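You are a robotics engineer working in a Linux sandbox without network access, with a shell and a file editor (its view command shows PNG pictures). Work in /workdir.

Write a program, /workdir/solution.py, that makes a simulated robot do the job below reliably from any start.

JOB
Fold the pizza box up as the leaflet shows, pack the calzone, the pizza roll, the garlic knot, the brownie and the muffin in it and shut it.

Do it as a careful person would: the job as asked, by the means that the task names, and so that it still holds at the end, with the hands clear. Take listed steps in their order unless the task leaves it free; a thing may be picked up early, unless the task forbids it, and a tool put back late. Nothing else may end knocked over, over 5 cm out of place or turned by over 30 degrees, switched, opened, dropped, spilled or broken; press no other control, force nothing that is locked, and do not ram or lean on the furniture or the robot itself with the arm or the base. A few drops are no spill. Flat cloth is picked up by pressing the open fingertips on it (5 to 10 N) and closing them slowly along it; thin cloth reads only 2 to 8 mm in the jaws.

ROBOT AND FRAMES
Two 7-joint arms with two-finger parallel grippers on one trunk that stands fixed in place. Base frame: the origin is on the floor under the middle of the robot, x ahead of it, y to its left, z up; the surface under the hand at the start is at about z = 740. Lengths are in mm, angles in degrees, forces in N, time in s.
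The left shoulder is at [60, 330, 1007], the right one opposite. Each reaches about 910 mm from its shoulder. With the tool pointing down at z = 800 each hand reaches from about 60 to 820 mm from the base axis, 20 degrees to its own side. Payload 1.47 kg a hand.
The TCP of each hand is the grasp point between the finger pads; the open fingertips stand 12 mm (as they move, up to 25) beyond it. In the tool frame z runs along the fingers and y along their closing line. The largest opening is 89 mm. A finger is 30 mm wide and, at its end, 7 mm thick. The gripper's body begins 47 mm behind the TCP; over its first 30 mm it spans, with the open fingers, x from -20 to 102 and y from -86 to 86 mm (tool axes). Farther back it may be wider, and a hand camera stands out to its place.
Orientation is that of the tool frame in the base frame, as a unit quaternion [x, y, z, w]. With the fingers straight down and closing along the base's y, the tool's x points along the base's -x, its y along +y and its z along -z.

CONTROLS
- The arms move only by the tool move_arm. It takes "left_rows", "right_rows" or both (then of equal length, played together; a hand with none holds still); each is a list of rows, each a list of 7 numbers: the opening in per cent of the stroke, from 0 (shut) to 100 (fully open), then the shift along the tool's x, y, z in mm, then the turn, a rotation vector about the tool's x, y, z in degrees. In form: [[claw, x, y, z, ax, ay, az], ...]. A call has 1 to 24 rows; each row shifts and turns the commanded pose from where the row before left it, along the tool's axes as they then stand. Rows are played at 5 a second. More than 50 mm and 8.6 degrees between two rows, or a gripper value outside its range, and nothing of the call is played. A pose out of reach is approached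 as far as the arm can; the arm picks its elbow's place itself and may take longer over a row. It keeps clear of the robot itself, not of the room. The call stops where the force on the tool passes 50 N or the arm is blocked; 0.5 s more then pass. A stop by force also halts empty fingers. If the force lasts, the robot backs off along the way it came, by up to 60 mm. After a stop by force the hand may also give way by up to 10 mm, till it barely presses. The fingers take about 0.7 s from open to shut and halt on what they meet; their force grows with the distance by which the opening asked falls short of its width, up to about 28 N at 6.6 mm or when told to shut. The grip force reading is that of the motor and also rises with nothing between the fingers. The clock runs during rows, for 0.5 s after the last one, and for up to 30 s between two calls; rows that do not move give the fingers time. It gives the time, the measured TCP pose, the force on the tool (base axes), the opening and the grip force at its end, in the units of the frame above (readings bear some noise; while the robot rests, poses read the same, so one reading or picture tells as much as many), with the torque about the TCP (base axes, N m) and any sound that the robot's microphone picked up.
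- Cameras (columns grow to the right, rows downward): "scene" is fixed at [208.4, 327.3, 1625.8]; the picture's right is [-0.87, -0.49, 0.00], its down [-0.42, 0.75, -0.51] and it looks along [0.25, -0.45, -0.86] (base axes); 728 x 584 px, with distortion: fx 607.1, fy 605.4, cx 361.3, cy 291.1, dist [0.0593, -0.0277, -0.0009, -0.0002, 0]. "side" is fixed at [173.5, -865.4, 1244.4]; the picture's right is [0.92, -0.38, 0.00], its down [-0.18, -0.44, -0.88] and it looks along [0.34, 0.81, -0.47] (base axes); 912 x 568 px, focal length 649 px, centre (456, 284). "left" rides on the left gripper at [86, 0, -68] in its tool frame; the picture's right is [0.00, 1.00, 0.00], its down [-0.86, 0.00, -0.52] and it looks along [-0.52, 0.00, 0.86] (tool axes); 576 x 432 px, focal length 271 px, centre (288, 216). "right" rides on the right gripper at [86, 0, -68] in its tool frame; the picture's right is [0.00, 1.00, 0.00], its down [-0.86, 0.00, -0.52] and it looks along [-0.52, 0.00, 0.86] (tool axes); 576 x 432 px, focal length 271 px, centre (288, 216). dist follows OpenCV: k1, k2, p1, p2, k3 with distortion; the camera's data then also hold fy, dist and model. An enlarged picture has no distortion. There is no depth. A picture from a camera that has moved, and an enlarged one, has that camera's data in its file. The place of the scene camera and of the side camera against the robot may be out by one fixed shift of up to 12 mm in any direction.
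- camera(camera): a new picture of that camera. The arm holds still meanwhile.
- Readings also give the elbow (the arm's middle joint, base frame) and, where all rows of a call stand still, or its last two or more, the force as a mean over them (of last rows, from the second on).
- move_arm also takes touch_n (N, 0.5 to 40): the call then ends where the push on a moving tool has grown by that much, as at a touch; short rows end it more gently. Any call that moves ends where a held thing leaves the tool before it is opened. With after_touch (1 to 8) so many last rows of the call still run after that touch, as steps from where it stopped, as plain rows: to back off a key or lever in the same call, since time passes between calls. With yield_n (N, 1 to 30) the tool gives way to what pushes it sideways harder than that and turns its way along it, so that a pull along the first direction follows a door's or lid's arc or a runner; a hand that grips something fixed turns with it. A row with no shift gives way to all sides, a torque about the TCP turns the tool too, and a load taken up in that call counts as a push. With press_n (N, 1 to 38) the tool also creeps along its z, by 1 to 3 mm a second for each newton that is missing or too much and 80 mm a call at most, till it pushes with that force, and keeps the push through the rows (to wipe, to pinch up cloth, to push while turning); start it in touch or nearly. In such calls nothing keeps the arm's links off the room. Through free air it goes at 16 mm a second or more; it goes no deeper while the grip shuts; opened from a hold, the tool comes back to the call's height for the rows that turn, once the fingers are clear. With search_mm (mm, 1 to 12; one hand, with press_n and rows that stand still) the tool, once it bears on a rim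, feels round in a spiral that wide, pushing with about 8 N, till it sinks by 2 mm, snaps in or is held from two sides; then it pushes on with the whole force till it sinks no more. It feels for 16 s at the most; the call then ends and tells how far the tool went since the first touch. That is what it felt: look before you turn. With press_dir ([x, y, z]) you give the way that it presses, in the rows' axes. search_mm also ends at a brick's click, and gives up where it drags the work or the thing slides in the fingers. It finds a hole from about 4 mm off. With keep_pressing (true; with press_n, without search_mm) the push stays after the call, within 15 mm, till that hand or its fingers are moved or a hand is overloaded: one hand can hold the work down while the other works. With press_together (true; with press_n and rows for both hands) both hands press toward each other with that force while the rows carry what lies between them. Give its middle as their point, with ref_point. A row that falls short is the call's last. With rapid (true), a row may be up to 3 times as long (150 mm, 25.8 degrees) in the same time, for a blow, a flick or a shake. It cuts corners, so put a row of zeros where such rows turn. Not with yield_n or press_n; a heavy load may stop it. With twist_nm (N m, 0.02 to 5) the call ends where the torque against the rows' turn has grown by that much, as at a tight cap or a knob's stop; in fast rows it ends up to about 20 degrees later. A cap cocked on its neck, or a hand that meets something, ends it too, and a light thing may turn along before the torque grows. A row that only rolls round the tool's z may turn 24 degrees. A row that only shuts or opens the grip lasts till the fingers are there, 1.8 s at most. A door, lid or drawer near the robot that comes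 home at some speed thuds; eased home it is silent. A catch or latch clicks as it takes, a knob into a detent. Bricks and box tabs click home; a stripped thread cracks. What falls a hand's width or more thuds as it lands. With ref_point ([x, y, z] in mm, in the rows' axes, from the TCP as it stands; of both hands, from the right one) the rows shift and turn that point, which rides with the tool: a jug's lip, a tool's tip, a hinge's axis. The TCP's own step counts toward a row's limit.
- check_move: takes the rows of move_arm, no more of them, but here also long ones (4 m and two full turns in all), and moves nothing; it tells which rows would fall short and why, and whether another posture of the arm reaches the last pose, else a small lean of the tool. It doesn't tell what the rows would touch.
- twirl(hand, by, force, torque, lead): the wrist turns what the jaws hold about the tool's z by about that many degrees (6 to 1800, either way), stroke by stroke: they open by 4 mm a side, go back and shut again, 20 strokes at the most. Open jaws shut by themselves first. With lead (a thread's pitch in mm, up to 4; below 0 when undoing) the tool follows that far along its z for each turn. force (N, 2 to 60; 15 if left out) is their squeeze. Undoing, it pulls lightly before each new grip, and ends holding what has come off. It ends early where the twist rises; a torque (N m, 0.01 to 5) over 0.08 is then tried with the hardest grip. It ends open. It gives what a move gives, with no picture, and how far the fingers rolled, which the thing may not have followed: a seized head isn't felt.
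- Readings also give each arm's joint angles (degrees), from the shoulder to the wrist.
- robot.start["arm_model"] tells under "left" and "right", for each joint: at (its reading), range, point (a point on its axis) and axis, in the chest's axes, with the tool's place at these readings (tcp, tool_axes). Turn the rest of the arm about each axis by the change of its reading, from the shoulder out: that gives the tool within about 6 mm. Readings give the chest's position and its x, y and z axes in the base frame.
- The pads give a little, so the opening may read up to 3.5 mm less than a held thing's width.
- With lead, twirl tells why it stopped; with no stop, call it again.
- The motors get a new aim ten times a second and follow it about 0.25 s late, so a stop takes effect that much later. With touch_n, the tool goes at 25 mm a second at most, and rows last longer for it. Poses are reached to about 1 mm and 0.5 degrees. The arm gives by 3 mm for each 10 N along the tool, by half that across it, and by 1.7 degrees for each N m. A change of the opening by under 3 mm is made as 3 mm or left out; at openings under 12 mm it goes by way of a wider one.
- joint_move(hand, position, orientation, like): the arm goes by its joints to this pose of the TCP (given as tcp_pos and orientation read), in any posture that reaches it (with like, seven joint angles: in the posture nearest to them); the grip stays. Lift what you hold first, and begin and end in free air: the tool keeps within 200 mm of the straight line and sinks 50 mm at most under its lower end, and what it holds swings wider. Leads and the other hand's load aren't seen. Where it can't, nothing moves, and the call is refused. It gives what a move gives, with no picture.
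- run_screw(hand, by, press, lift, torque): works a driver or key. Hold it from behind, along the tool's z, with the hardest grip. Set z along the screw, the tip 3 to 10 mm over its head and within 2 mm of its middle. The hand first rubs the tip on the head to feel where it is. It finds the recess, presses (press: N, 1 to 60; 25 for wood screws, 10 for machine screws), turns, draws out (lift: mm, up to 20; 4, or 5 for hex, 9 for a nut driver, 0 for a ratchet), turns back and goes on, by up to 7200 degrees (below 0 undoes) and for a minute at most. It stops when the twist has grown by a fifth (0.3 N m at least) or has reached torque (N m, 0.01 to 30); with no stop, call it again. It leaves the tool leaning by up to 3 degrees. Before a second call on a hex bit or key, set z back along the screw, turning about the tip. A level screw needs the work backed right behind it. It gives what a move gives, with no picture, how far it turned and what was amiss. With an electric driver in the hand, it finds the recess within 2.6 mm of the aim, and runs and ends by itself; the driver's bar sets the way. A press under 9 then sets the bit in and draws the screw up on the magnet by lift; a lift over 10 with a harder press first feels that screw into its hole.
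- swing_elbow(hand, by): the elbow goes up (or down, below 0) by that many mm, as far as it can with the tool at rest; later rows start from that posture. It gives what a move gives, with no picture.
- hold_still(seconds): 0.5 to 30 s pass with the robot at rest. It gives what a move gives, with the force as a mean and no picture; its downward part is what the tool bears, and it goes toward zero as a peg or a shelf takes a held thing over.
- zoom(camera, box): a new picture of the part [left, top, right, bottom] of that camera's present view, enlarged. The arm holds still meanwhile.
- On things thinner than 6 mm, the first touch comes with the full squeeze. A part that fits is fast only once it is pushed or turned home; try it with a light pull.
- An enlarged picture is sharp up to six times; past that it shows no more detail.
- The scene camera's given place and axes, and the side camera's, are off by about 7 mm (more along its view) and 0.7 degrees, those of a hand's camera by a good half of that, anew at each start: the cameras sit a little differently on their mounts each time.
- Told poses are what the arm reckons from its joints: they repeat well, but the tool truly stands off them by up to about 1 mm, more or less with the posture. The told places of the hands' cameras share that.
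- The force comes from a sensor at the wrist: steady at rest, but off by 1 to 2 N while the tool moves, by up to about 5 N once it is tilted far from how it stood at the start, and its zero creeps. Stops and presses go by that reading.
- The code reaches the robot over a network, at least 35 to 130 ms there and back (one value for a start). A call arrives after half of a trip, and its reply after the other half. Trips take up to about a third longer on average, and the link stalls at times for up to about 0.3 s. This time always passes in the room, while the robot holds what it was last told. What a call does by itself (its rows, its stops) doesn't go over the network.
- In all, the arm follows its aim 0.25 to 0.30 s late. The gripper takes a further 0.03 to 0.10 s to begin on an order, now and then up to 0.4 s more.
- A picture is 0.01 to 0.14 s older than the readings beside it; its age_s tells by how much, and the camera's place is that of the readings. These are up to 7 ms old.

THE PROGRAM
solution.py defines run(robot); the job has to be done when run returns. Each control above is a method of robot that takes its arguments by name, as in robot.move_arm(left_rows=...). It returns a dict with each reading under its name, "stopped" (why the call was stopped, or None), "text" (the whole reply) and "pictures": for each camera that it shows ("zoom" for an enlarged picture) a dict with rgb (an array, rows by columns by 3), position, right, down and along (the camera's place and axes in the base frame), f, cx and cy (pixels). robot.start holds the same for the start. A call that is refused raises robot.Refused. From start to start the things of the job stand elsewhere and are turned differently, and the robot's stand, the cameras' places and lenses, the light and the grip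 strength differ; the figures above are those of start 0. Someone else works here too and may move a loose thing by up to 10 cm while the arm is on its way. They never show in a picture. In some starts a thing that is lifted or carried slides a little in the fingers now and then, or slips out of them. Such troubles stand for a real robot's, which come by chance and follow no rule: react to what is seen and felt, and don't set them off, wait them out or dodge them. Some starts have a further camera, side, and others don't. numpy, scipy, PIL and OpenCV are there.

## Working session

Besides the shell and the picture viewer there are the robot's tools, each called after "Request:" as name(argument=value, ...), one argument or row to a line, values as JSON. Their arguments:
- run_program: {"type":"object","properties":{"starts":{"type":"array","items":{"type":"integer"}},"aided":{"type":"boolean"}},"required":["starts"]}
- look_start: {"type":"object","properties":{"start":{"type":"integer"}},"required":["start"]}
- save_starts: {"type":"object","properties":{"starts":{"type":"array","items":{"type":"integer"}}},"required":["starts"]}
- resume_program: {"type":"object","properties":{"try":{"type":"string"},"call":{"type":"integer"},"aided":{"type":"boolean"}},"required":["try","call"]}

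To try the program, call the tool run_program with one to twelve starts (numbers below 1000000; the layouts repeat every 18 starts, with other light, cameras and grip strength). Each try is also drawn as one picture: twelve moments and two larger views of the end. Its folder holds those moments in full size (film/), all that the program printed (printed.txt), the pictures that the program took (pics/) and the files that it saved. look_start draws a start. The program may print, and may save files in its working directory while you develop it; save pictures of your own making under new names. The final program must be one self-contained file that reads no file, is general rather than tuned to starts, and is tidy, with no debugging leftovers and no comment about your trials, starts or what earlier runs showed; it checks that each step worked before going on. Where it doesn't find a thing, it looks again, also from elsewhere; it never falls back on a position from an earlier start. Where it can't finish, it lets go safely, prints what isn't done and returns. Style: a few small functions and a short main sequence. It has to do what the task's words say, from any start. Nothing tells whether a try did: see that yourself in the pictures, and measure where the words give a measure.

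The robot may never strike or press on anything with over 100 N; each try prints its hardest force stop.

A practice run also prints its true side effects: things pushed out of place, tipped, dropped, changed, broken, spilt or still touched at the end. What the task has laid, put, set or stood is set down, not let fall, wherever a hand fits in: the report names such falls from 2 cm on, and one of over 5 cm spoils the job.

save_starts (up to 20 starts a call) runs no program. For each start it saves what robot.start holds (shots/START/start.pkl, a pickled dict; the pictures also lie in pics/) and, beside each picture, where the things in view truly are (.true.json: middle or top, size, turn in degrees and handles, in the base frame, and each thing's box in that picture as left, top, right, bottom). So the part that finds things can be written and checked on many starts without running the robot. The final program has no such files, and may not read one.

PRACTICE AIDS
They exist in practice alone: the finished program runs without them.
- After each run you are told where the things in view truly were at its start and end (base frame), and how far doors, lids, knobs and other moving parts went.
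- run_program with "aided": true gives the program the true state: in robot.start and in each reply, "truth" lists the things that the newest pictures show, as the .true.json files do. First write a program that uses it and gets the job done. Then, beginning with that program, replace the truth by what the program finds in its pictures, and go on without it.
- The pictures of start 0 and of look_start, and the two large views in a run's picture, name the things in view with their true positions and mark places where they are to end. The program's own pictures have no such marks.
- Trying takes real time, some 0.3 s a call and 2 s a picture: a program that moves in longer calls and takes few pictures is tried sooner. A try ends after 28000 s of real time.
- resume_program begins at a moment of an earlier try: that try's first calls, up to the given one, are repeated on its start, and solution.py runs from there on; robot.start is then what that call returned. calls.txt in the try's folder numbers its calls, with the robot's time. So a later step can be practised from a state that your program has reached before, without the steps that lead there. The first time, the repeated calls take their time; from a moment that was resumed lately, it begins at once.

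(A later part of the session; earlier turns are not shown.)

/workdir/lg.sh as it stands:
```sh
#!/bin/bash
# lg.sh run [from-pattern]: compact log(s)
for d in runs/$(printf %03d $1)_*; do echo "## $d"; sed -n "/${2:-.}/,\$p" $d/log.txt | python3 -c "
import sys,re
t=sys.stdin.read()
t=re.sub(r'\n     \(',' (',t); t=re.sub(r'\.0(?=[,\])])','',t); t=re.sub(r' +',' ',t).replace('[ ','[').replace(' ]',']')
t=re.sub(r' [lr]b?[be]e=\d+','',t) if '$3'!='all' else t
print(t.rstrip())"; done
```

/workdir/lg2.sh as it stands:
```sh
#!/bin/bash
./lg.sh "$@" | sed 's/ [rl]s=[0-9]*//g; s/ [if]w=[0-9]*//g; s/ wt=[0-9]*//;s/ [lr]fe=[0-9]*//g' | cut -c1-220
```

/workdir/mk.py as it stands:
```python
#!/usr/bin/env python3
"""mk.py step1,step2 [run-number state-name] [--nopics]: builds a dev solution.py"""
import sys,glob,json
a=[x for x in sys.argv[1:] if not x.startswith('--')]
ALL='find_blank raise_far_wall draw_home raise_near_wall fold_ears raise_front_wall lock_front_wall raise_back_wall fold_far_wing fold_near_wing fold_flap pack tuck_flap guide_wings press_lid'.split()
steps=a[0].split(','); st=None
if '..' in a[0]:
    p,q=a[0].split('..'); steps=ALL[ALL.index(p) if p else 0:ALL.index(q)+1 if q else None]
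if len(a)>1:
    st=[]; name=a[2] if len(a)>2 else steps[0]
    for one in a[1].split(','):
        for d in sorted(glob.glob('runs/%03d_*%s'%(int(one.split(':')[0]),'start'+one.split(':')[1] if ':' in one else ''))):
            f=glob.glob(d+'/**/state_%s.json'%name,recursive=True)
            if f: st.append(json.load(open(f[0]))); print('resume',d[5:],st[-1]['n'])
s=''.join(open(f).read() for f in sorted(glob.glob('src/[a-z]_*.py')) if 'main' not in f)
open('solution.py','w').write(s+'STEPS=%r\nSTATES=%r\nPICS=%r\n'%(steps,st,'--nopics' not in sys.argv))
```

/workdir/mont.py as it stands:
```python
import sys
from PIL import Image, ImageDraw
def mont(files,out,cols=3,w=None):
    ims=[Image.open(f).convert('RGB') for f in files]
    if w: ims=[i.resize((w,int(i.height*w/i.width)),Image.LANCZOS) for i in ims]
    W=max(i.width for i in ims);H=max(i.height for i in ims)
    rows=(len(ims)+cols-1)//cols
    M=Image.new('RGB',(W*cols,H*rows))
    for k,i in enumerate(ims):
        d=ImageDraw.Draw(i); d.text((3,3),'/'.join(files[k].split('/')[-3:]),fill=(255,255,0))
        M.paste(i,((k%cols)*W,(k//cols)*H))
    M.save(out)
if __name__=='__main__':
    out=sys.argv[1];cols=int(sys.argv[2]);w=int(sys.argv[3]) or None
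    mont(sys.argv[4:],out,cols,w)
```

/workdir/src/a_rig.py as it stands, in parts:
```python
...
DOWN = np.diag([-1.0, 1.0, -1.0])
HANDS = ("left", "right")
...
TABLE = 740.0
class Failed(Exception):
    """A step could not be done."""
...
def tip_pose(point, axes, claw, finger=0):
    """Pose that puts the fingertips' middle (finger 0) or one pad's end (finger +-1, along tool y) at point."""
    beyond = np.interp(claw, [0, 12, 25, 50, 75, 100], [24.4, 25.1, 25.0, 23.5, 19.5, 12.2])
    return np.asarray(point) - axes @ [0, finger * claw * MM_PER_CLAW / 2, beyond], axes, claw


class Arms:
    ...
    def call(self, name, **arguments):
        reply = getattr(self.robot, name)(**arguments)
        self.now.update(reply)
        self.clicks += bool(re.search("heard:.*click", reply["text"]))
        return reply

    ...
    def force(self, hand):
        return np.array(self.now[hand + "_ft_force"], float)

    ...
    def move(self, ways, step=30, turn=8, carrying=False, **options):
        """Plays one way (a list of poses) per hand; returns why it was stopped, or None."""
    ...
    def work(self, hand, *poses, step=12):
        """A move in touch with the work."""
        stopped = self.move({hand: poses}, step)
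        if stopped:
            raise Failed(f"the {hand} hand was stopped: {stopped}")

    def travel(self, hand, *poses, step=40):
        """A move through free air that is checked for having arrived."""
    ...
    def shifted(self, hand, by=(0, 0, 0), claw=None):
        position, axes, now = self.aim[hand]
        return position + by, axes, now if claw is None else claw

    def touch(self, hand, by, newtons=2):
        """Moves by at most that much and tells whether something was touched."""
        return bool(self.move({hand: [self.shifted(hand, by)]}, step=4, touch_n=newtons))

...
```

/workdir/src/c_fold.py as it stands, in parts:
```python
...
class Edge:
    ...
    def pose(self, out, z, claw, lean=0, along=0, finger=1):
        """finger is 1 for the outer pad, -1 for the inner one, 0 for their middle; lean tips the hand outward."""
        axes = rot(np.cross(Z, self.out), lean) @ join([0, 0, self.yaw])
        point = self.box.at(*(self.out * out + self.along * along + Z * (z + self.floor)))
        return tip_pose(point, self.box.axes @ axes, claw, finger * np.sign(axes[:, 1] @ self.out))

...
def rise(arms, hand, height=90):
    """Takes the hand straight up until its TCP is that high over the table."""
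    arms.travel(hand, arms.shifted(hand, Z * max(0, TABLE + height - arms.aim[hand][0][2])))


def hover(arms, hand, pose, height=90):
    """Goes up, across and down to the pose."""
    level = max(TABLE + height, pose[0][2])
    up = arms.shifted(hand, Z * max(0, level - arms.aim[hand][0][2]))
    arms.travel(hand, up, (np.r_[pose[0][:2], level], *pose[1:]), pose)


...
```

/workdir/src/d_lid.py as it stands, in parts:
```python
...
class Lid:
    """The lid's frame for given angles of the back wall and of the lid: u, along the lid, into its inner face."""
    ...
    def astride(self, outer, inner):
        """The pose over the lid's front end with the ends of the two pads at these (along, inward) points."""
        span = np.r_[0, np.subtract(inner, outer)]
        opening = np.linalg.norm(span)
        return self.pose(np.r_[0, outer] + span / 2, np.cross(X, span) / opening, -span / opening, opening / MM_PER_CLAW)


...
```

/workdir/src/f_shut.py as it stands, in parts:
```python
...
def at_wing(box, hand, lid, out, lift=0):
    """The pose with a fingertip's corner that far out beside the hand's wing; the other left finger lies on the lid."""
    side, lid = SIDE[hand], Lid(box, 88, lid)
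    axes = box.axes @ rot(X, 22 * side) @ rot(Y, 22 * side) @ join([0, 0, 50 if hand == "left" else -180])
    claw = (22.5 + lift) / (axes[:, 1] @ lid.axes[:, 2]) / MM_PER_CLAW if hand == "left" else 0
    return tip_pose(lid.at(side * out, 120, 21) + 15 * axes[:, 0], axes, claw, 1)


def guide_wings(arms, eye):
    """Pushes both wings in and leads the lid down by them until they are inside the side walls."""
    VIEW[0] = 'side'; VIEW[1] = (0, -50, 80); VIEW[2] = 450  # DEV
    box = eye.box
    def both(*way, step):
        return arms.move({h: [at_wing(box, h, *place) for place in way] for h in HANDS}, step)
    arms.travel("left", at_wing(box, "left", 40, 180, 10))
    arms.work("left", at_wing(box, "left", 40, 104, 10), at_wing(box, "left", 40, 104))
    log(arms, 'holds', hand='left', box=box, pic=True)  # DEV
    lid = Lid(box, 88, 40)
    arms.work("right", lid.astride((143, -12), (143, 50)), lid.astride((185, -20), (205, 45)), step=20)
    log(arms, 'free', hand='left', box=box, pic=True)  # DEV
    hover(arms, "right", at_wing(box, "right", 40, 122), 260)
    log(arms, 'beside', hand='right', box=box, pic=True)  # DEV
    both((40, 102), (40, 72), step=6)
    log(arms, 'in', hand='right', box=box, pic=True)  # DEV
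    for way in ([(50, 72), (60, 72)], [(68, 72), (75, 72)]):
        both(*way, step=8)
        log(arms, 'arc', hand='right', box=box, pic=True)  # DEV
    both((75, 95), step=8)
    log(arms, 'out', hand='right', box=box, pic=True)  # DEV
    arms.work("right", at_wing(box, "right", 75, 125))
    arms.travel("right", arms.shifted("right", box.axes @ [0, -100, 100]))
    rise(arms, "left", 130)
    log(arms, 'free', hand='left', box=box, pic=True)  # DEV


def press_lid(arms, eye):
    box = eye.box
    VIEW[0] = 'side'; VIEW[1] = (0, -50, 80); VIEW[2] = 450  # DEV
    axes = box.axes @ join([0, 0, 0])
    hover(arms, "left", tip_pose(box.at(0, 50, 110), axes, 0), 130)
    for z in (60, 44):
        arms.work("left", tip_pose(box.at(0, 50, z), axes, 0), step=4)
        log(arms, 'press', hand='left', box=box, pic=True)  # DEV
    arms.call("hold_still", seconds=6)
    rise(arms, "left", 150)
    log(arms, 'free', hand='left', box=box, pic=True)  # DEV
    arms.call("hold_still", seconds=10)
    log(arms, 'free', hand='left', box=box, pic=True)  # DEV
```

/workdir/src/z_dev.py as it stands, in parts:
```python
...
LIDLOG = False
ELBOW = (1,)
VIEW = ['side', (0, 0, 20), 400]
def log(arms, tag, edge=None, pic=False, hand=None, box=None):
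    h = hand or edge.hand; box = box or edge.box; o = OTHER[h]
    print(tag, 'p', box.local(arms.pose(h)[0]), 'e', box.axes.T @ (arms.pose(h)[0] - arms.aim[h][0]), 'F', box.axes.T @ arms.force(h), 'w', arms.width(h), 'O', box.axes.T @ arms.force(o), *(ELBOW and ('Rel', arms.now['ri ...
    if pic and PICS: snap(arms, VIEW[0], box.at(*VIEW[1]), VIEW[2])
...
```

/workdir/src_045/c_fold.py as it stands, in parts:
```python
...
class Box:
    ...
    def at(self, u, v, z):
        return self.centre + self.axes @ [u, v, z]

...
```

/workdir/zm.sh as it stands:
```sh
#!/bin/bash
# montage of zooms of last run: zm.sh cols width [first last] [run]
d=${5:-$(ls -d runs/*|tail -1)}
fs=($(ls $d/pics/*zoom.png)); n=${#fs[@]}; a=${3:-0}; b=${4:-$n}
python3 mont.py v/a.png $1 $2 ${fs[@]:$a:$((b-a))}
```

Request:
resume_program(
  try="066_start22",
  call=260,
  aided=true,
)

```text
start 22: the program ran to its end; ended at 529 s after 42 calls; force stops 0; side effects: none; picture: runs/071_start22/film.png
truly, at the start (base frame, mm): pizza box middle [351.0, -175.0, 741.0], turned -179.0 degrees; calzone middle [315.0, 192.0, 764.0], turned -89.0 degrees; pizza box inside top [351.0, -176.0, 743.0], turned -179.0 degrees; pizza roll middle [417.0, 196.0, 763.0], turned -89.0 degrees; garlic knot middle [519.0, 197.0, 763.0], turned -89.0 degrees; brownie middle [367.0, 123.0, 763.0], turned -89.0 degrees; muffin middle [469.0, 125.0, 766.0], turned -89.0 degrees; pizza box left front ear middle [459.0, -54.0, 741.0], turned to -0.0 degrees (shut 90.0, open 0.0); pizza box left side middle [462.0, -172.0, 741.0], turned to 0.0 degrees (shut 90.0, open 0.0); pizza box front wall middle [349.0, -59.0, 741.0], turned to -0.0 degrees (shut 90.0, open 0.0); pizza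 box wall top middle [348.0, -34.0, 741.0], turned to 0.0 degrees (shut 90.0, open 0.0); pizza box inner wall middle [348.0, -9.0, 741.0], turned to 0.0 degrees (shut 90.0, open 0.0); pizza box right front ear middle [238.0, -59.0, 741.0], turned to -0.0 degrees (shut 90.0, open 0.0); bread board middle [417.0, 160.0, 746.0], turned -89.0 degrees; pizza box left back ear middle [464.0, -287.0, 741.0], turned to 0.0 degrees (shut 90.0, open 0.0); pizza box right side middle [240.0, -177.0, 741.0], turned to 0.0 degrees (shut 90.0, open 0.0)
truly, at the end (base frame, mm): pizza box middle [432.0, -74.0, 741.0], turned 173.0 degrees; calzone middle [430.0, -76.0, 755.0], turned -97.0 degrees; pizza box inside top [432.0, -76.0, 743.0], turned 173.0 degrees; pizza roll middle [378.0, -115.0, 754.0], turned -96.0 degrees; garlic knot middle [474.0, -125.0, 754.0], turned -96.0 degrees; brownie middle [389.0, -32.0, 754.0], turned -97.0 degrees; muffin middle [484.0, -43.0, 757.0], turned -97.0 degrees; pizza box right lid wing middle [347.0, -65.0, 798.0], turned to 86.5 degrees (shut 90.0, open 0.0); pizza box right side middle [343.0, -64.0, 763.0], turned to 88.6 degrees (shut 90.0, open 0.0); pizza box lid middle [431.0, -83.0, 813.0], turned to 71.1 degrees (shut 90.0, open 0.0); pizza box lid flap middle [441.0, 2.0, 824.0], turned to 103.5 degrees (shut 90.0, open 0.0); pizza box right front ear middle [381.0, 23.0, 764.0], turned to 89.5 degrees (shut 90.0, open 0.0); pizza box right back ear middle [357.0, -157.0, 763.0], turned to 90.0 degrees (shut 90.0, open 0.0); pizza box wall top middle [443.0, 16.0, 785.0], turned to 81.7 degrees (shut 90.0, open 0.0); pizza box left lid wing middle [517.0, -86.0, 798.0], turned to 86.5 degrees (shut 90.0, open 0.0); pizza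 box inner wall middle [442.0, 12.0, 764.0], turned to 97.3 degrees (shut 90.0, open 0.0)
truly, parts that move: pizza box left front ear turns from 90 (shut) to 0 (open) degrees: -0 at the start, -0 to -0 on the way, -0 at the end; pizza box left side turns from 90 (shut) to 0 (open) degrees: 0 at the start, 0 to 88.7 on the way, 88.6 at the end; pizza box front wall turns from 90 (shut) to 0 (open) degrees: -0 at the start, -0 to 89.6 on the way, 89.4 at the end; pizza box wall top turns from 90 (shut) to 0 (open) degrees: 0 at the start, 0 to 83.6 on the way, 81.7 at the end; pizza box inner wall turns from 90 (shut) to 0 (open) degrees: 0 at the start, 0 to 97.3 on the way, 97.3 at the end; pizza box right front ear turns from 90 (shut) to 0 (open) degrees: -0 at the start, -0 to 89.5 on the way, 89.5 at the end; pizza box left back ear turns from 90 (shut) to 0 (open) degrees: 0 at the start, 0 to 90 on the way, 89.4 at the end; pizza box right side turns from 90 (shut) to 0 (open) degrees: 0 at the start, 0 to 88.8 on the way, 88.6 at the end
== end call 302 t 529.1
```

```bash
cd /workdir && ./lg2.sh 71; ./zm.sh 6 266 >/dev/null
```

```text
## runs/071_start22
state 260 [445.3803759687356, -109.04558735198485, 15.767217171460121]
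== tuck_flap call 260 t 469.0
astride p [0.1 -281.7 114.2] e [0.1 -0.2 0.3] F [0. -0.4 0.2] w 80.4 O [0.1 0. 0.4] Rel [-7, -620.1, 1003] ([441, -76, 742], 177, 0) lf=65 lid=6 rlw=60 llw=60
 bw~21 lid 6
lifted p [0.2 -217.2 188.5] e [0.2 0.3 0.1] F [-0.2 -0.5 0.1] w 70.0 O [-0.1 -0.4 0.1] Rel [26, -609.8, 1102.1]
STOPPED stopped in row 10 (right hand): the held thing left the tool; the commanded pose is now the measured one
tuck p [0.1 -232.9 160.4] e [0.1 -0.7 0.2] F [-0.2 -1.8 1.6] w 7.6 O [-0.4 1.9 -0.1] Rel [18.8, -600.2, 1125] ([442, -75, 741], 177, 0) lf=172 lid=13 rlw=60 llw=60
 bw~38 lid 13
upright p [0.4 -97.6 211.7] e [0.4 0.2 -0.2] F [0.3 -0.6 0.7] w 7.6 O [-0.2 -0.1 0.1] Rel [112.9, -447, 1274.9] ([442, -75, 741], 177, 0) lf=172 lid=19 rlw=60 llw=60
 bw~74 lid 19
 elbow [112.9, -447, 1274.9]
 elbow [227.1, -546, 1127] [-62.6, 69.9, 112.8, 126.5, -59.7, 93, 72.7]
hinge p [0.4 12.3 176.7] e [0.4 0.2 0.1] F [0.4 -1. 1.5] w 7.6 O [0.2 -0.7 0.] Rel [303.9, -295.9, 1173.9] ([442, -74, 741], 177, 0) lf=172 lid=37 rlw=60 llw=60
 bw~91 lid 37
 after ([442, -74, 741], 177, 0) lf=172 lid=37 rlw=60 llw=60
 bw~91 lid 37
== guide_wings call 282 t 505.0
holds p [-109.6 -16.4 155.7] e [1. 0.2 -0.4] F [-0.1 -0.9 -0.9] w 31.9 O [0.5 0.2 2.1] Rel [303.9, -295.9, 1173.9] ([442, -74, 741], 177, 0) lf=172 rlw=60 lid=37 llw=60
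 bw~90 lid 37
free p [-109.7 -16.6 155.9] e [0.9 -0. -0.2] F [-0. -1.6 -0.4] w 32.4 O [0.4 -0.5 0.3] Rel [297.9, -341.1, 1185] ([442, -74, 741], 177, 0) lf=104 rlw=60 lid=36 llw=60 bw=91
 bw~91 lid 36
beside p [145.2 -12.2 141.] e [0.2 -0.8 -0.9] F [0.1 -0.3 0.1] w 0.0 O [-0. -1.5 -0.4] Rel [333, -438.9, 1054] ([441, -72, 741], 176, 0) rlw=60 llw=60 lid=35 lf=104 bw=91
 bw~90 lid 35
in p [99.8 -13.5 141.9] e [4.8 -2.1 0.] F [8.3 -0.9 0.2] w 0.0 O [-7.2 -0.3 0.5] Rel [315.9, -475.1, 1054] ([442, -72, 742], 175, 0) llw=115 rlw=113 lid=35 lf=104 bw=90
 bw~91 lid 35
arc p [98.2 8.9 106.4] e [3.1 -2.2 0.4] F [6.5 0.5 0.2] w 0.0 O [-5.9 -1.1 2.2] Rel [324.2, -463, 1041.9] ([440, -73, 741], 174, 0) llw=113 rlw=114 lid=55 lf=104
 bw~90 lid 55
arc p [98.5 16.5 75.1] e [3.4 -2.5 -0.1] F [7.3 0.7 0.3] w 0.0 O [-6.7 -0.6 5.1] Rel [328, -458.8, 1026.9] ([440, -74, 741], 173, 0) rlw=118 llw=113 lid=71 lf=104
 bw~89 lid 71
out p [118.9 18. 74.9] e [0.9 -1. -0.3] F [0. -0.4 0.1] w 0.0 O [0.1 -0.9 -0.4] Rel [335.1, -443.1, 1029] ([432, -74, 741], 173, 0) rlw=86 llw=86 lid=71 lf=104
 bw~91 lid 71
free p [-100. 13.6 129.7] e [0.2 0.6 -0.3] F [0.3 -1.1 -0.1] w 36.4 O [-0.1 -0.1 0.] Rel [313, -472.9, 1069] ([432, -74, 741], 173, 0) rlw=86 lid=71 lf=104 llw=86
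 bw~90 lid 71
 after ([432, -74, 741], 173, 0) rlw=86 lid=71 lf=104 llw=86
 bw~90 lid 71
== end call 302 t 529.1
```

```bash
cd /workdir
python3 - <<'E'
p='src/f_shut.py'; s=open(p).read()
i=s.index("def guide_wings")
s=s[:i]+'''def guide_wings(arms, eye):
    """Squeezes both wings in and leads the lid down by them until they are inside the side walls."""
    VIEW[0] = 'scene'; VIEW[1] = (0, -20, 80); VIEW[2] = 450  # DEV
    box = eye.box

    def both(*way, step=8):
        """Moves both hands along the way and tells how hard the one that does most presses down."""
        stopped = arms.move({hand: [at_wing(box, hand, *place) for place in way] for hand in HANDS}, step)
        log(arms, 'arc %s' % (way[-1],), hand='right', box=box, pic=True)  # DEV
        return np.inf if stopped else max(arms.force(hand)[2] for hand in HANDS)

    arms.travel("left", at_wing(box, "left", 40, 180, 10))
    arms.travel("left", at_wing(box, "left", 40, 104, 10), at_wing(box, "left", 40, 104), step=12)
    log(arms, 'holds', hand='left', box=box, pic=False)  # DEV
    lid = Lid(box, 88, 40)
    arms.work("right", lid.astride((143, -12), (143, 50)), lid.astride((185, -20), (205, 45)), step=20)
    hover(arms, "right", at_wing(box, "right", 40, 122), 260)
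    log(arms, 'beside', hand='right', box=box, pic=True)  # DEV
    for out in (72, 67):
        both((40, 102), (40, out), step=6)
        if both((50, out), (60, out)) < 13 and both((68, out), (75, out)) < 13:
            break
        both((50, out), (40, out))
    else:
        raise Failed("the lid's wings do not go inside the walls")
    both((75, out, 10), (75, 100, 10))
    arms.work("right", at_wing(box, "right", 75, 125))
    arms.travel("right", arms.shifted("right", box.axes @ [0, -100, 100]))


def feel_lid(arms, box, first, last):
    """Lowers the shut left fingers onto the lid between these heights and gives the height where they touch."""
    arms.travel("left", tip_pose(box.at(0, 50, first), box.axes @ DOWN, 0))
    if not arms.touch("left", (last - first) * Z):
        raise Failed("the lid is not where it should be")
    log(arms, 'felt', hand='left', box=box, pic=True)  # DEV
    return arms.pose("left")[0][2] - 24.4 - TABLE


def press_lid(arms, eye):
    """Presses the lid home and feels whether it stays there."""
    VIEW[0] = 'scene'; VIEW[1] = (0, -20, 80); VIEW[2] = 450  # DEV
    box = eye.box
    rise(arms, "left", 240)
    if feel_lid(arms, box, 215, 65) > 125:
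        raise Failed("the lid has sprung open")
    for seconds in (6, 15):
        if arms.move({"left": [tip_pose(box.at(0, 50, 43), box.axes @ DOWN, 0)]}, step=4, touch_n=14):
            raise Failed("something keeps the lid from shutting")
        log(arms, 'press', hand='left', box=box, pic=True)  # DEV
        arms.call("hold_still", seconds=seconds)
        rise(arms, "left", 110)
        arms.call("hold_still", seconds=4)
        if feel_lid(arms, box, 75, 35) < 49:
            return
    raise Failed("the lid does not stay shut")
'''
open(p,'w').write(s)
E
cat src/c_fold.py | sed -n 1,12p; sed -n 54,300p src/c_fold.py
```

```text
# ---------------------------------------------------------------- folding

HOME, HOME_YAW = np.array([430.0, -155.0]), -5
SIDE = {"left": -1, "right": 1}
OTHER = {"left": "right", "right": "left"}


class Edge:
    """One hand's fingertip poses at one side of the box, by distance out from the middle, up and along."""

def pry_up(arms, edge, hinge, length, height):
    """Lifts a flat panel's edge that high with a pad pressed against it, so that it stays a little off the table."""
    hand, rim, newtons = edge.hand, hinge + length, 14.5
    aim, outward = np.array([rim - newtons / 1.7, -0.5]), np.array([1, 0])
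    arms.work(hand, edge.pose(rim + 5, -0.7, 60, 5))
    arms.work(hand, edge.pose(*aim, 60, 5), step=3)
    for stroke in range(9):
        lifted = aim[1] + arms.pose(hand)[0][2] - arms.aim[hand][0][2]
        log(arms, 'arc %.1f' % lifted, edge)  # DEV
        outward = np.array(cos_sin(np.degrees(np.arcsin(np.clip(lifted / length, 0, 1)))))
        if lifted > height or (stroke and edge.push(arms) < 2):
            break
        lacking = newtons - outward @ [edge.push(arms), arms.force(hand)[2]]
        aim += length / 7 * outward[::-1] * [-1, 1] - np.clip(lacking / 1.7, -3, 3) * outward
        arms.work(hand, edge.pose(*aim, 60, 5), step=2 if stroke else 1)
    arms.work(hand, edge.pose(*([hinge, 0] + (length + 8) * outward), 60, 5), edge.pose(rim + 6, 0.4 * length, 60, 8))
    log(arms, 'pried', edge, True)  # DEV


def find_floor(arms, edge, out):
    """Feels for the table with the outer fingertip."""
    edge.floor = 0.0
    hover(arms, edge.hand, edge.pose(out, 8, 60, 5))
    if not arms.touch(edge.hand, -14 * Z):
        raise Failed("the table was not felt")
    edge.floor = arms.aim[edge.hand][0][2] - edge.pose(out, 0, 60, 5)[0][2]


def fold_side(arms, edge):
    """Folds a raised side wall well past upright and holds it there until the crease has set."""
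    way = [(136, 2.5, 60), (124, 3.5, 60), (117, 12, 60), (108, 19, 55), (98, 24, 45), (89, 26, 35),
           (72, 25, 35), (59, 19, 35)]
    arms.work(edge.hand, *[edge.pose(*p, 10) for p in way])
    log(arms, 'over', edge, True)  # DEV
    folded = edge.push(arms) > 2.5
    if folded:
        arms.call("hold_still", seconds=6)
    arms.work(edge.hand, edge.pose(75, 26, 35, 10), edge.pose(105, 26, 35, 5))
    return folded


def grip_side(arms, edge):
    """Takes hold of a standing side wall that is already between the fingers or below them."""
    arms.work(edge.hand, edge.pose(91, 7, 35, finger=0), step=20)
    arms.pinch(edge.hand, edge.pose(89, 7, 0, finger=0), "the side wall")


def find_blank(arms, eye):
    arms.jump("right", [330, -450, 1000], join([0, 0, -90]))
    eye.survey()


def raise_far_wall(arms, eye):
    hover(arms, "left", eye.stand(eye.box.at(-90, 20, 290), 90 + eye.box.yaw), 100)
    arms.jump("right", eye.box.at(120, -90, 160), join([0, 0, -90]))
    for _ in range(4):
        box = eye.box
        stop, edge = Edge(box, "left", -X), Edge(box, "right", X)
        find_floor(arms, edge, 137)
        eye.find_box(BLANK, -90, 20)
        if np.linalg.norm(eye.box.at(130, 0, 0) - box.at(130, 0, 0)) > 4:
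            continue
        brace(arms, stop, 130)
        press_down(arms, "left", 14)
        pry_up(arms, edge, 89, 41, 22)
        if fold_side(arms, edge):
            return grip_side(arms, edge)
        eye.find_box(NEAR_HALF, -90, 20)
    raise Failed("the far wall did not come up")


def draw_home(arms, eye):
    """Slides the blank by its far wall to where both hands reach all of it."""
    rise(arms, "left")
    home = Box(HOME, HOME_YAW)
    for _ in range(3):
        position, axes, claw = arms.aim["right"]
        arms.work("right", (home.at(*eye.box.local(position)), home.axes @ eye.box.axes.T @ axes, claw), step=15)
        eye.box = home
        eye.find_box(NEAR_HALF, -90, 20)
        if np.linalg.norm(eye.box.centre - home.centre) < 8:
            return
    raise Failed("the blank did not follow the hand")


def raise_near_wall(arms, eye):
    for _ in range(3):
        stop, edge = Edge(eye.box, "right", X), Edge(eye.box, "left", -X)
        find_floor(arms, edge, 137)
        arms.work("right", stop.pose(94, 10, 100, 1.5))
        arms.touch("right", -16 * Z)
        arms.work("right", arms.shifted("right", eye.box.axes @ stop.out * -3.5))
        press_down(arms, "right", 14)
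        pry_up(arms, edge, 89, 41, 22)
        arms.work("right", stop.pose(94, 10, 100, 1.5), stop.pose(91, 10, 35, finger=0))
        grip_side(arms, stop)
        if fold_side(arms, edge):
            return
        eye.find_box(NEAR_HALF, -90, 20)
    raise Failed("the near wall did not come up")


def fold_ear(arms, edge, end):
    """Sweeps an ear round with the inner finger and squeezes it toward its wall."""
    def inner(out, along, claw, z=11):
        return edge.pose(out, z, claw, along=end * (along + 15), finger=-1)
    hover(arms, edge.hand, inner(122, 118, 14))
    arms.work(edge.hand, inner(80, 112, 14), inner(63, 99, 14), inner(62, 99, 58), inner(62, 70, 55),
              inner(66, 58, 45), inner(74, 56, 22))
    log(arms, 'ear', edge, True)  # DEV
    arms.work(edge.hand, inner(66, 58, 45), inner(60, 70, 55), inner(60, 102, 55))
    rise(arms, edge.hand)
    log(arms, 'eared', edge, True)  # DEV


def hold_base(arms, box, hand, v, newtons):
    """Presses the base down with the open fingertips, leaning away from the other hand."""
    axes = box.axes @ rot(X, 15 * SIDE[hand]) @ join([0, 0, 90 if hand == "left" else -270])
    hover(arms, hand, tip_pose(box.at(0, v, 15), axes, 100))
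    if not arms.touch(hand, -16 * Z):
        raise Failed("the base was not felt")
    press_down(arms, hand, newtons)
    log(arms, 'hold', hand=hand, box=box)  # DEV


def step_aside(arms, box, hand):
    """Takes the hand up and to its own end of the box."""
    rise(arms, hand, 110)
    arms.travel(hand, (box.at(0, -190 * SIDE[hand], 130), *arms.aim[hand][1:]))


def ears_left(arms, eye, end):
    """The sides at which an ear of that end of the box still sticks out over the table."""
    view = eye.look_from(eye.box.at(0, 70, 290), 90 + eye.box.yaw)
    print('   ears', np.round(view.tints(np.array([eye.box.at(u, 120 * end, 28) for u in (94, -94)])) - eye.grey, 2).tolist())  # DEV
    return [out for out in (X, -X) if eye.sees_card(view, 94 * out + [0, 120 * end, 28])[0]]


def fold_ears(arms, eye):
    arms.work("right", arms.shifted("right", claw=35))
    for hand, end, hold, newtons in (("right", -1, 55, 8), ("left", 1, -45, 14)):
        sides = [X, -X]
        for _ in range(3):
            step_aside(arms, eye.box, hand)
            hold_base(arms, eye.box, OTHER[hand], hold, newtons)
            for out in sides:
                fold_ear(arms, Edge(eye.box, hand, out), end)
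            if hand == "right":
                step_aside(arms, eye.box, hand)
            sides = ears_left(arms, eye, end)
            if not sides:
                break
        else:
            raise Failed("an ear stays out")


def on_inner_wall(edge, front, top, inner, claw=0):
    """The grip on the inner wall when the three creases of the front stand at these angles."""
    point = np.array([94, 1.5])
    for length, angle in ((43, front), (7, front + top), (7, front + top + inner)):
        point = point + length * np.array(cos_sin(angle))
    return edge.pose(*point, claw, 90 - angle, finger=0)


def between(edge, inner, outer):
    """The pose with the ends of the two pads at these (out, z) points."""
    span = np.subtract(outer, inner)
    lean = np.degrees(np.arctan2(-span[1], span[0]))
    return edge.pose(*inner, np.hypot(*span) / MM_PER_CLAW, lean, 52, finger=-1)


def raise_front_wall(arms, eye):
    """Gets a finger under the front panel, stands it up and starts the creases at its top."""
    VIEW[0] = 'left'  # DEV
    edge = Edge(eye.box, "left", Y, 180)
    find_floor(arms, edge, 192)
    press_down(arms, "right", 17)
    held = arms.pose("right")[0]
    pry_up(arms, edge, 94, 89, 42)
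    edge.box = eye.box = Box(eye.box.centre + arms.pose("right")[0] - held, eye.box.yaw)
    arms.work("left", edge.pose(190, 0.5, 100, 6), edge.pose(178, 1, 100, 6))
    log(arms, 'under', edge, True)  # DEV
    way = [(176, 8, 95, 8), (171, 20, 85, 12), (157, 42, 70, 15), (140, 56, 60, 20), (125, 63, 55, 20), (110, 67, 50, 20)]
    arms.work("left", *[edge.pose(*p) for p in way], step=5)
    log(arms, 'up', edge, True)  # DEV
    arms.work("left", edge.pose(116, 52, 30), on_inner_wall(edge, 60, 27, 3, 15))
    arms.pinch("left", on_inner_wall(edge, 60, 27, 3), "the inner wall")
    log(arms, 'grip', edge, True)  # DEV
    arms.work("left", on_inner_wall(edge, 30, 28, 8), on_inner_wall(edge, 6, 40, 12))
    offset = np.array([0, 3.0, -8])
    for top, inner in ((42, 16), (35, 25), (27, 45), (22, 65), (20, 80), (18, 97)):
        position, axes, claw = on_inner_wall(edge, 0, top, inner)
        arms.work("left", (position + edge.box.axes @ offset, axes, claw), step=4)
        offset += np.clip((arms.force("left") @ edge.box.axes - [0, -3, 17]) / 2.5, -5, 5) * [0, 1, 1]
        log(arms, 'turn %s' % offset, edge, inner > 90)  # DEV
    arms.call("hold_still", seconds=5)
    arms.work("left", on_inner_wall(edge, 15, 20, 70), on_inner_wall(edge, 45, 15, 52),
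              on_inner_wall(edge, 40, 15, 52, 35))
    log(arms, 'free', edge, True)  # DEV


def roll_inner_wall(arms, edge):
    """Backs the front wall with one finger while the other rolls the inner wall down, and pinches the two."""
    VIEW[0] = 'left'  # DEV
    hover(arms, "left", between(edge, (156, 28), (168, 19)), 115)
    way = [((132, 36), (142, 24)), ((112, 52), (124, 28)), ((90, 64), (110, 31)), ((76, 66), (102, 31)),
           ((69, 57), (102, 30))]
    arms.work("left", *[between(edge, *p) for p in way], step=8)
    log(arms, 'roll', edge, True)  # DEV
    for p in (((67, 47), (102, 29)), ((66, 38), (102, 27)), ((67, 29), (102, 23)), ((71, 21), (101, 18))):
        position, axes, claw = between(edge, *p)
        lag = np.clip(arms.aim["left"][0] - arms.pose("left")[0], -10, 10)
        arms.work("left", (position + lag, axes, claw), step=6)
        log(arms, 'roll', edge)  # DEV
    arms.work("left", edge.pose(89, 13, 22, 0, 52, 0), edge.pose(91, 13, 0, 0, 52, 0))
    log(arms, 'pinch', edge, True)  # DEV
    arms.work("left", edge.pose(91, 1, 0, 0, 52, 0), edge.pose(91, 7, 0, 0, 52, 0), step=3)
    log(arms, 'down', edge, True)  # DEV
    return arms.width("left") > 7


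def seat_tabs(arms, box):
    """Presses on the wall top with the right hand while the left one eases its pinch."""
    def tips(u, v, z, back=5, near=0):
        return tip_pose(box.at(u, v, z), box.axes @ rot(X, back) @ rot(Y, -near) @ join([0, 0, -90]), 0)
    hover(arms, "right", tip_pose(box.at(0, -120, 80), box.axes @ join([5, 0, -270]), 0))
    arms.travel("right", tips(0, -120, 80), tips(-60, -60, 75), tips(-62, 88, 62, 25, 8))
    arms.work("right", tips(-62, 88, 50, 25, 8), tips(-62, 88, 32, 25, 8), step=4)
    log(arms, 'seat', hand="right", box=box, pic=True)  # DEV
    arms.work("left", *[arms.shifted("left", claw=11)] * 4)
    log(arms, 'ease', hand="right", box=box, pic=True)  # DEV
    arms.work("left", arms.shifted("left", claw=30))
    log(arms, 'open', hand="right", box=box, pic=True)  # DEV
    arms.travel("right", tips(-62, 88, 62, 25, 8), tips(-60, -60, 75), tips(0, -170, 100))


def lock_front_wall(arms, eye):
    clicks = arms.clicks
    for _ in range(3):
        if roll_inner_wall(arms, Edge(eye.box, "left", Y, 180)):
            seat_tabs(arms, eye.box)
        if arms.clicks > clicks:
            return
        arms.work("left", arms.shifted("left", claw=70))
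        rise(arms, "left", 130)
        hold_base(arms, eye.box, "right", -45, 14)
    raise Failed("the tabs did not click into their slots")
```

```bash
cd /workdir && cat src/b_spot.py src/e_food.py
```

```text
# ---------------------------------------------------------------- seeing the food

Food = namedtuple("Food", "name width gap waist tint shape")
Sighting = namedtuple("Sighting", "score place yaw")
ARC = np.column_stack(cos_sin(np.arange(0, 361, 15)))
HALF_MOON, SQUARE, ROUND = ARC[:13] * [29, -29] + [0, 14.5], ARC[3::6] * 28, ARC * 22
FOODS = [Food("calzone", 28, 25, 7, (0.30, 0.45), HALF_MOON),
         Food("pizza roll", 44, 34.5, 11, (0.38, 0.43), ROUND),
         Food("garlic knot", 42, 39.3, 12, (0.205, 0.425), ROUND),
         Food("brownie", 40, 31.5, 18, (0.2, 0.04), SQUARE),
         Food("muffin", 45, 34.5, 18, (0.23, 0.495), ROUND)]


def stencil(shape, yaw):
    """A filter that takes the mean inside the turned shape less half the mean in a band round it."""
    inside = np.zeros((81 * 3, 81 * 3), np.uint8)
    cv2.fillPoly(inside, [np.round((shape @ rot(Z, yaw)[:2, :2].T + 40) * 3 + 1).astype(np.int32)], 1)
    band = (ndimage.distance_transform_edt(1 - inside) <= 15) - inside.astype(float)
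    return 9 * cv2.resize(inside / inside.sum() - 0.5 * band / band.sum(), (81, 81), interpolation=cv2.INTER_AREA)


def food_scores(food, tints):
    """How well the food's shape and colour fit at each place of a map of tints, and its best yaw there."""
    red, yellow = np.moveaxis(np.nan_to_num(tints), -1, 0)
    hue = yellow - 1.4 * red
    if food.shape is SQUARE:
        foodness = np.minimum((-hue - 0.08) / 0.06, (0.24 - yellow) / 0.06)
    else:
        foodness = np.maximum((yellow - 0.35) / 0.06, np.minimum((hue - 0.05) / 0.05, (yellow - 0.25) / 0.05))
    yaws = np.arange(0, 1 if food.shape is ROUND else 90 if food.shape is SQUARE else 360, 5)
    fits = np.array([cv2.filter2D(np.clip(foodness, 0, 1), -1, stencil(food.shape, yaw)) for yaw in yaws])
    mean = np.dstack([cv2.GaussianBlur(part, (0, 0), 6) for part in (red, yellow)])
    return fits.max(axis=0) - 2 * np.linalg.norm(mean - food.tint, axis=2), yaws[fits.argmax(axis=0)]


def spot_foods(view, grey, foods, middle, span, level):
    """The foods seen within span of the middle, by name, if they lie at that level over the table."""
    grid = np.stack(np.meshgrid(*[np.arange(m - s, m + s) for m, s in zip(middle, span)], TABLE + level), -1)[:, :, 0]
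    maps = {food.name: food_scores(food, view.tints(grid + food.waist * Z) - grey) for food in foods}
    seen = {}
    while maps:
        name = max(maps, key=lambda n: maps[n][0].max())
        scores, yaws = maps.pop(name)
        at = np.unravel_index(scores.argmax(), scores.shape)
        if scores[at] > 0.4:
            seen[name] = Sighting(scores[at], grid[at][:2], yaws[at])
            for others, _ in maps.values():
                others[np.linalg.norm(grid - grid[at], axis=2) < 28] = 0
    return seen


class Eye:
    """The left hand's camera and what it has found out: its own errors and where the box is."""

    def __init__(self, arms):
        self.arms, self.mount, self.grey, self.box = arms, np.zeros(6), np.zeros(2), None

    def view(self):
        return View(self.arms.call("camera", camera="left")["pictures"]["left"], self.mount)

    @staticmethod
    def stand(point, yaw, tilt=31):
        """The hand's pose with the camera at that point; at a tilt of 31 degrees it looks straight down."""
        axes = rot(Z, yaw) @ rot(Y, tilt) @ DOWN
        return point - axes @ [86, 0, -68], axes, 100

    def look_from(self, point, yaw, tilt=31):
        stand = self.stand(np.array(point, float), yaw, tilt)
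        hover(self.arms, "left", stand, 100)
        if abs(self.arms.now["left_joint angles"][2]) > 60:
            print('   rejump', self.arms.now["left_joint angles"])  # DEV
            self.arms.jump("left", *stand[:2])
        return self.view()

    def survey(self):
        """Finds the flat blank from three sides, which also shows how the camera sits on its mount."""
        self.arms.jump("left", *self.stand(np.array([360, -60, 1060]), 10, 20)[:2])
        for shift in ([0, 0, 0], [0, 40, 50], [-30, -30, 20]):
            stands = ([360, -60, 1060], 10, 20), ([430, -110, 1090], 180), ([430, -120, 1060], 90)
            views = [self.look_from(np.add(point, shift), *turn) for point, *turn in stands]
            pose = rough_pose(views[1], BLANK, np.array([430, -130, 0]), (160, 45))
            pose, mount, share = fit_pose([view.picture for view in views], BLANK, pose, self.mount, True)
            note(self, 'survey', pose, share, mount)  # DEV
            if share > 0.25:
                self.mount, self.box = mount, Box(pose, pose[2])
                self.grey = np.nanmedian(views[1].tints(placed(pose, BLANK[:, 0] + 20 * BLANK[:, 1])), axis=0)
                return
        raise Failed("the blank was not found")

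    def find_box(self, shape, u=0, v=0, yaw=90):
        """Finds the box anew from over its point (u, v); gives the last view."""
        guess = np.r_[self.box.centre[:2], self.box.yaw]
        for aside, height in ((0, 290), (30, 350), (-20, 400)):
            view = self.look_from(self.box.at(u, v + aside, height), yaw + self.box.yaw)
            pose, _, share = fit_pose([view.picture], shape, rough_pose(view, shape, guess, (112, 15)), self.mount, False)
            note(self, 'find', pose, share)  # DEV
            if share > 0.3:
                self.box = Box(pose, pose[2])
                return view
        raise Failed("the box was not found")

    def sees_card(self, view, *points):
        """For each of these points of the box's frame, whether the view shows card there rather than table."""
        return np.sum(view.tints(np.array([self.box.at(*point) for point in points])) - self.grey, axis=1) > 0.2

    def foods(self, view, foods, middle, span, level=12, within=np.inf):
        seen = spot_foods(view, self.grey, foods, middle, span, level)
        note_foods(self, seen, foods, view, middle, span, level)  # DEV
        return {name: s for name, s in seen.items() if np.linalg.norm(s.place - middle) < within}


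# ---------------------------------------------------------------- packing

PLACES = [(0, 0), (-47, -42), (47, -42), (-47, 38), (47, 38), (0, 45), (0, -48), (-50, 0), (50, 0)]


def look_for_food(eye, foods):
    """Looks over the board and the table round the box, from one place after another, for the first of the foods."""
    for point in ([430, 200, 1040], [430, 100, 1080], [350, 200, 1020], [510, 200, 1020]):
        seen = eye.foods(eye.look_from(point, 90), foods, (440, 130), (190, 210))
        seen = {name: s for name, s in seen.items() if eye.box.clearance(s.place) > 8}
        if foods[0].name in seen and seen[foods[0].name].score > 0.55:
            return seen
    return {}


def look_in_box(eye, foods):
    """The places (u, v) of those of the foods that are in the box, by name."""
    seen = eye.foods(eye.find_box(RIM, -20, 10, 180), foods, eye.box.centre[:2], (100, 100), 3)
    return {name: eye.box.local([*s.place, TABLE])[:2] for name, s in seen.items()
            if eye.box.clearance(s.place) < -15}


def grip_axes(box, food, seen):
    """Tool axes that suit the food's shape and leave the fingers room beside its neighbours and the box."""
    def room(yaw):
        fingers = [place + way * (food.width / 2 + 14) * np.array(cos_sin(yaw + 90)) for way in (1, -1)]
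        others = [s.place for name, s in seen.items() if name != food.name]
        return min(23, *map(box.clearance, fingers), *[np.linalg.norm(f - o) - 22 for f in fingers for o in others])

    _, place, yaw = seen[food.name]
    every = 30 if food.shape is ROUND else 90 if food.shape is SQUARE else 180
    yaws = sorted(np.arange((yaw - 90) % every + 90, 270, every), key=lambda y: abs(y - 185))
    return join([0, 0, max(yaws, key=room)])


def holds_food(arms):
    return arms.now["left_gripper_force"] > 2.4


def pick(arms, eye, food, seen, look_again):
    """Takes hold of the food with about 4 N, unless it is no longer there. Tells whether that worked."""
    place, claw = seen[food.name].place, (food.width + 17) / MM_PER_CLAW
    hover(arms, "left", tip_pose([*place, TABLE + 50], grip_axes(eye.box, food, seen), claw), 85)
    if look_again and not eye.foods(eye.view(), [food], place, (40, 40), within=10):
        return False
    arms.touch("left", -52 * Z, 3)
    print('   floor', arms.aim["left"][0][2] - TABLE, arms.force("left"))  # DEV
    if arms.aim["left"][0][2] > TABLE + 40:
        return False
    arms.work("left", arms.shifted("left", 6 * Z))
    for gap in (food.gap, food.gap - 3.5, food.gap - 7):
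        arms.work("left", *[arms.shifted("left", claw=gap / MM_PER_CLAW)] * 3)
        print('   gap', gap, arms.width("left"), arms.now["left_gripper_force"])  # DEV
        if holds_food(arms):
            return True
    return False


def put(arms, box, place):
    """Carries the held food low over the front wall and sets it down there. Tells whether it arrived."""
    (position, held, claw), axes = arms.aim["left"], join([0, 0, box.yaw + 180])
    way = [tip_pose([*position[:2], TABLE + (50 if box.clearance(position[:2]) > 50 else 58)], held, claw)]
    way += [tip_pose(box.at(place[0], v, z), axes, claw)
            for v, z in ((160, way[0][0][2] - TABLE - 24), (135, 58), (46, 58), (max(place[1], 30), 36),
                         (place[1], 36), (place[1], 15))]
    stopped = arms.move({"left": way}, 20, carrying=True)
    print('   carried', stopped, arms.width("left"), arms.now["left_gripper_force"], arms.force("left"))  # DEV
    if not holds_food(arms):
        return False
    arms.touch("left", Z * (TABLE + 30 - arms.aim["left"][0][2]), 3)
    return not stopped


def pack(arms, eye):
    arms.work("left", on_front(eye.box, 30))
    packed = look_in_box(eye, [])
    for index, food in enumerate(FOODS):
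        for attempt in range(7):
            seen = look_for_food(eye, FOODS[index:])
            place = max(PLACES, key=lambda p: min([58] + [np.hypot(*(p - q)) for q in packed.values()]))
            held = food.name in seen and pick(arms, eye, food, seen, attempt % 3 < 2)
            if held and put(arms, eye.box, place):
                packed[food.name] = np.array(place)
            arms.work("left", arms.shifted("left", claw=max(arms.aim["left"][2], (food.width + 6) / MM_PER_CLAW)))
            if food.name not in packed and (held or not seen):
                packed.update(look_in_box(eye, FOODS[:index + 1]))
            if food.name in packed:
                break
        else:
            raise Failed(f"the {food.name} is not in the box")
    look_in_box(eye, FOODS)
```

```bash
cd /workdir && sed -i 's/^ELBOW = (1,)/ELBOW = ()/' src/z_dev.py && ./mk.py .. --nopics && cat > sm.sh <<'E'
#!/bin/bash
# sm.sh run: one-screen summary
for d in runs/$(printf %03d $1)_*; do echo "## $d: $(grep '^==' $d/log.txt | tail -1)"; grep -E "FAILED|REACH|SHORT|refused|rejump|Not done" $d/log.txt | cut -c1-170 | head -${2:-8}; grep STOPPED $d/log.txt | grep -v "left the tool" | cut -c1-150 | head -4;  grep after $d/log.txt | tail -1 | sed 's/\.0//g; s/  */ /g' | cut -c1-170; done
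E
chmod +x sm.sh
```

```text
(no output)
```

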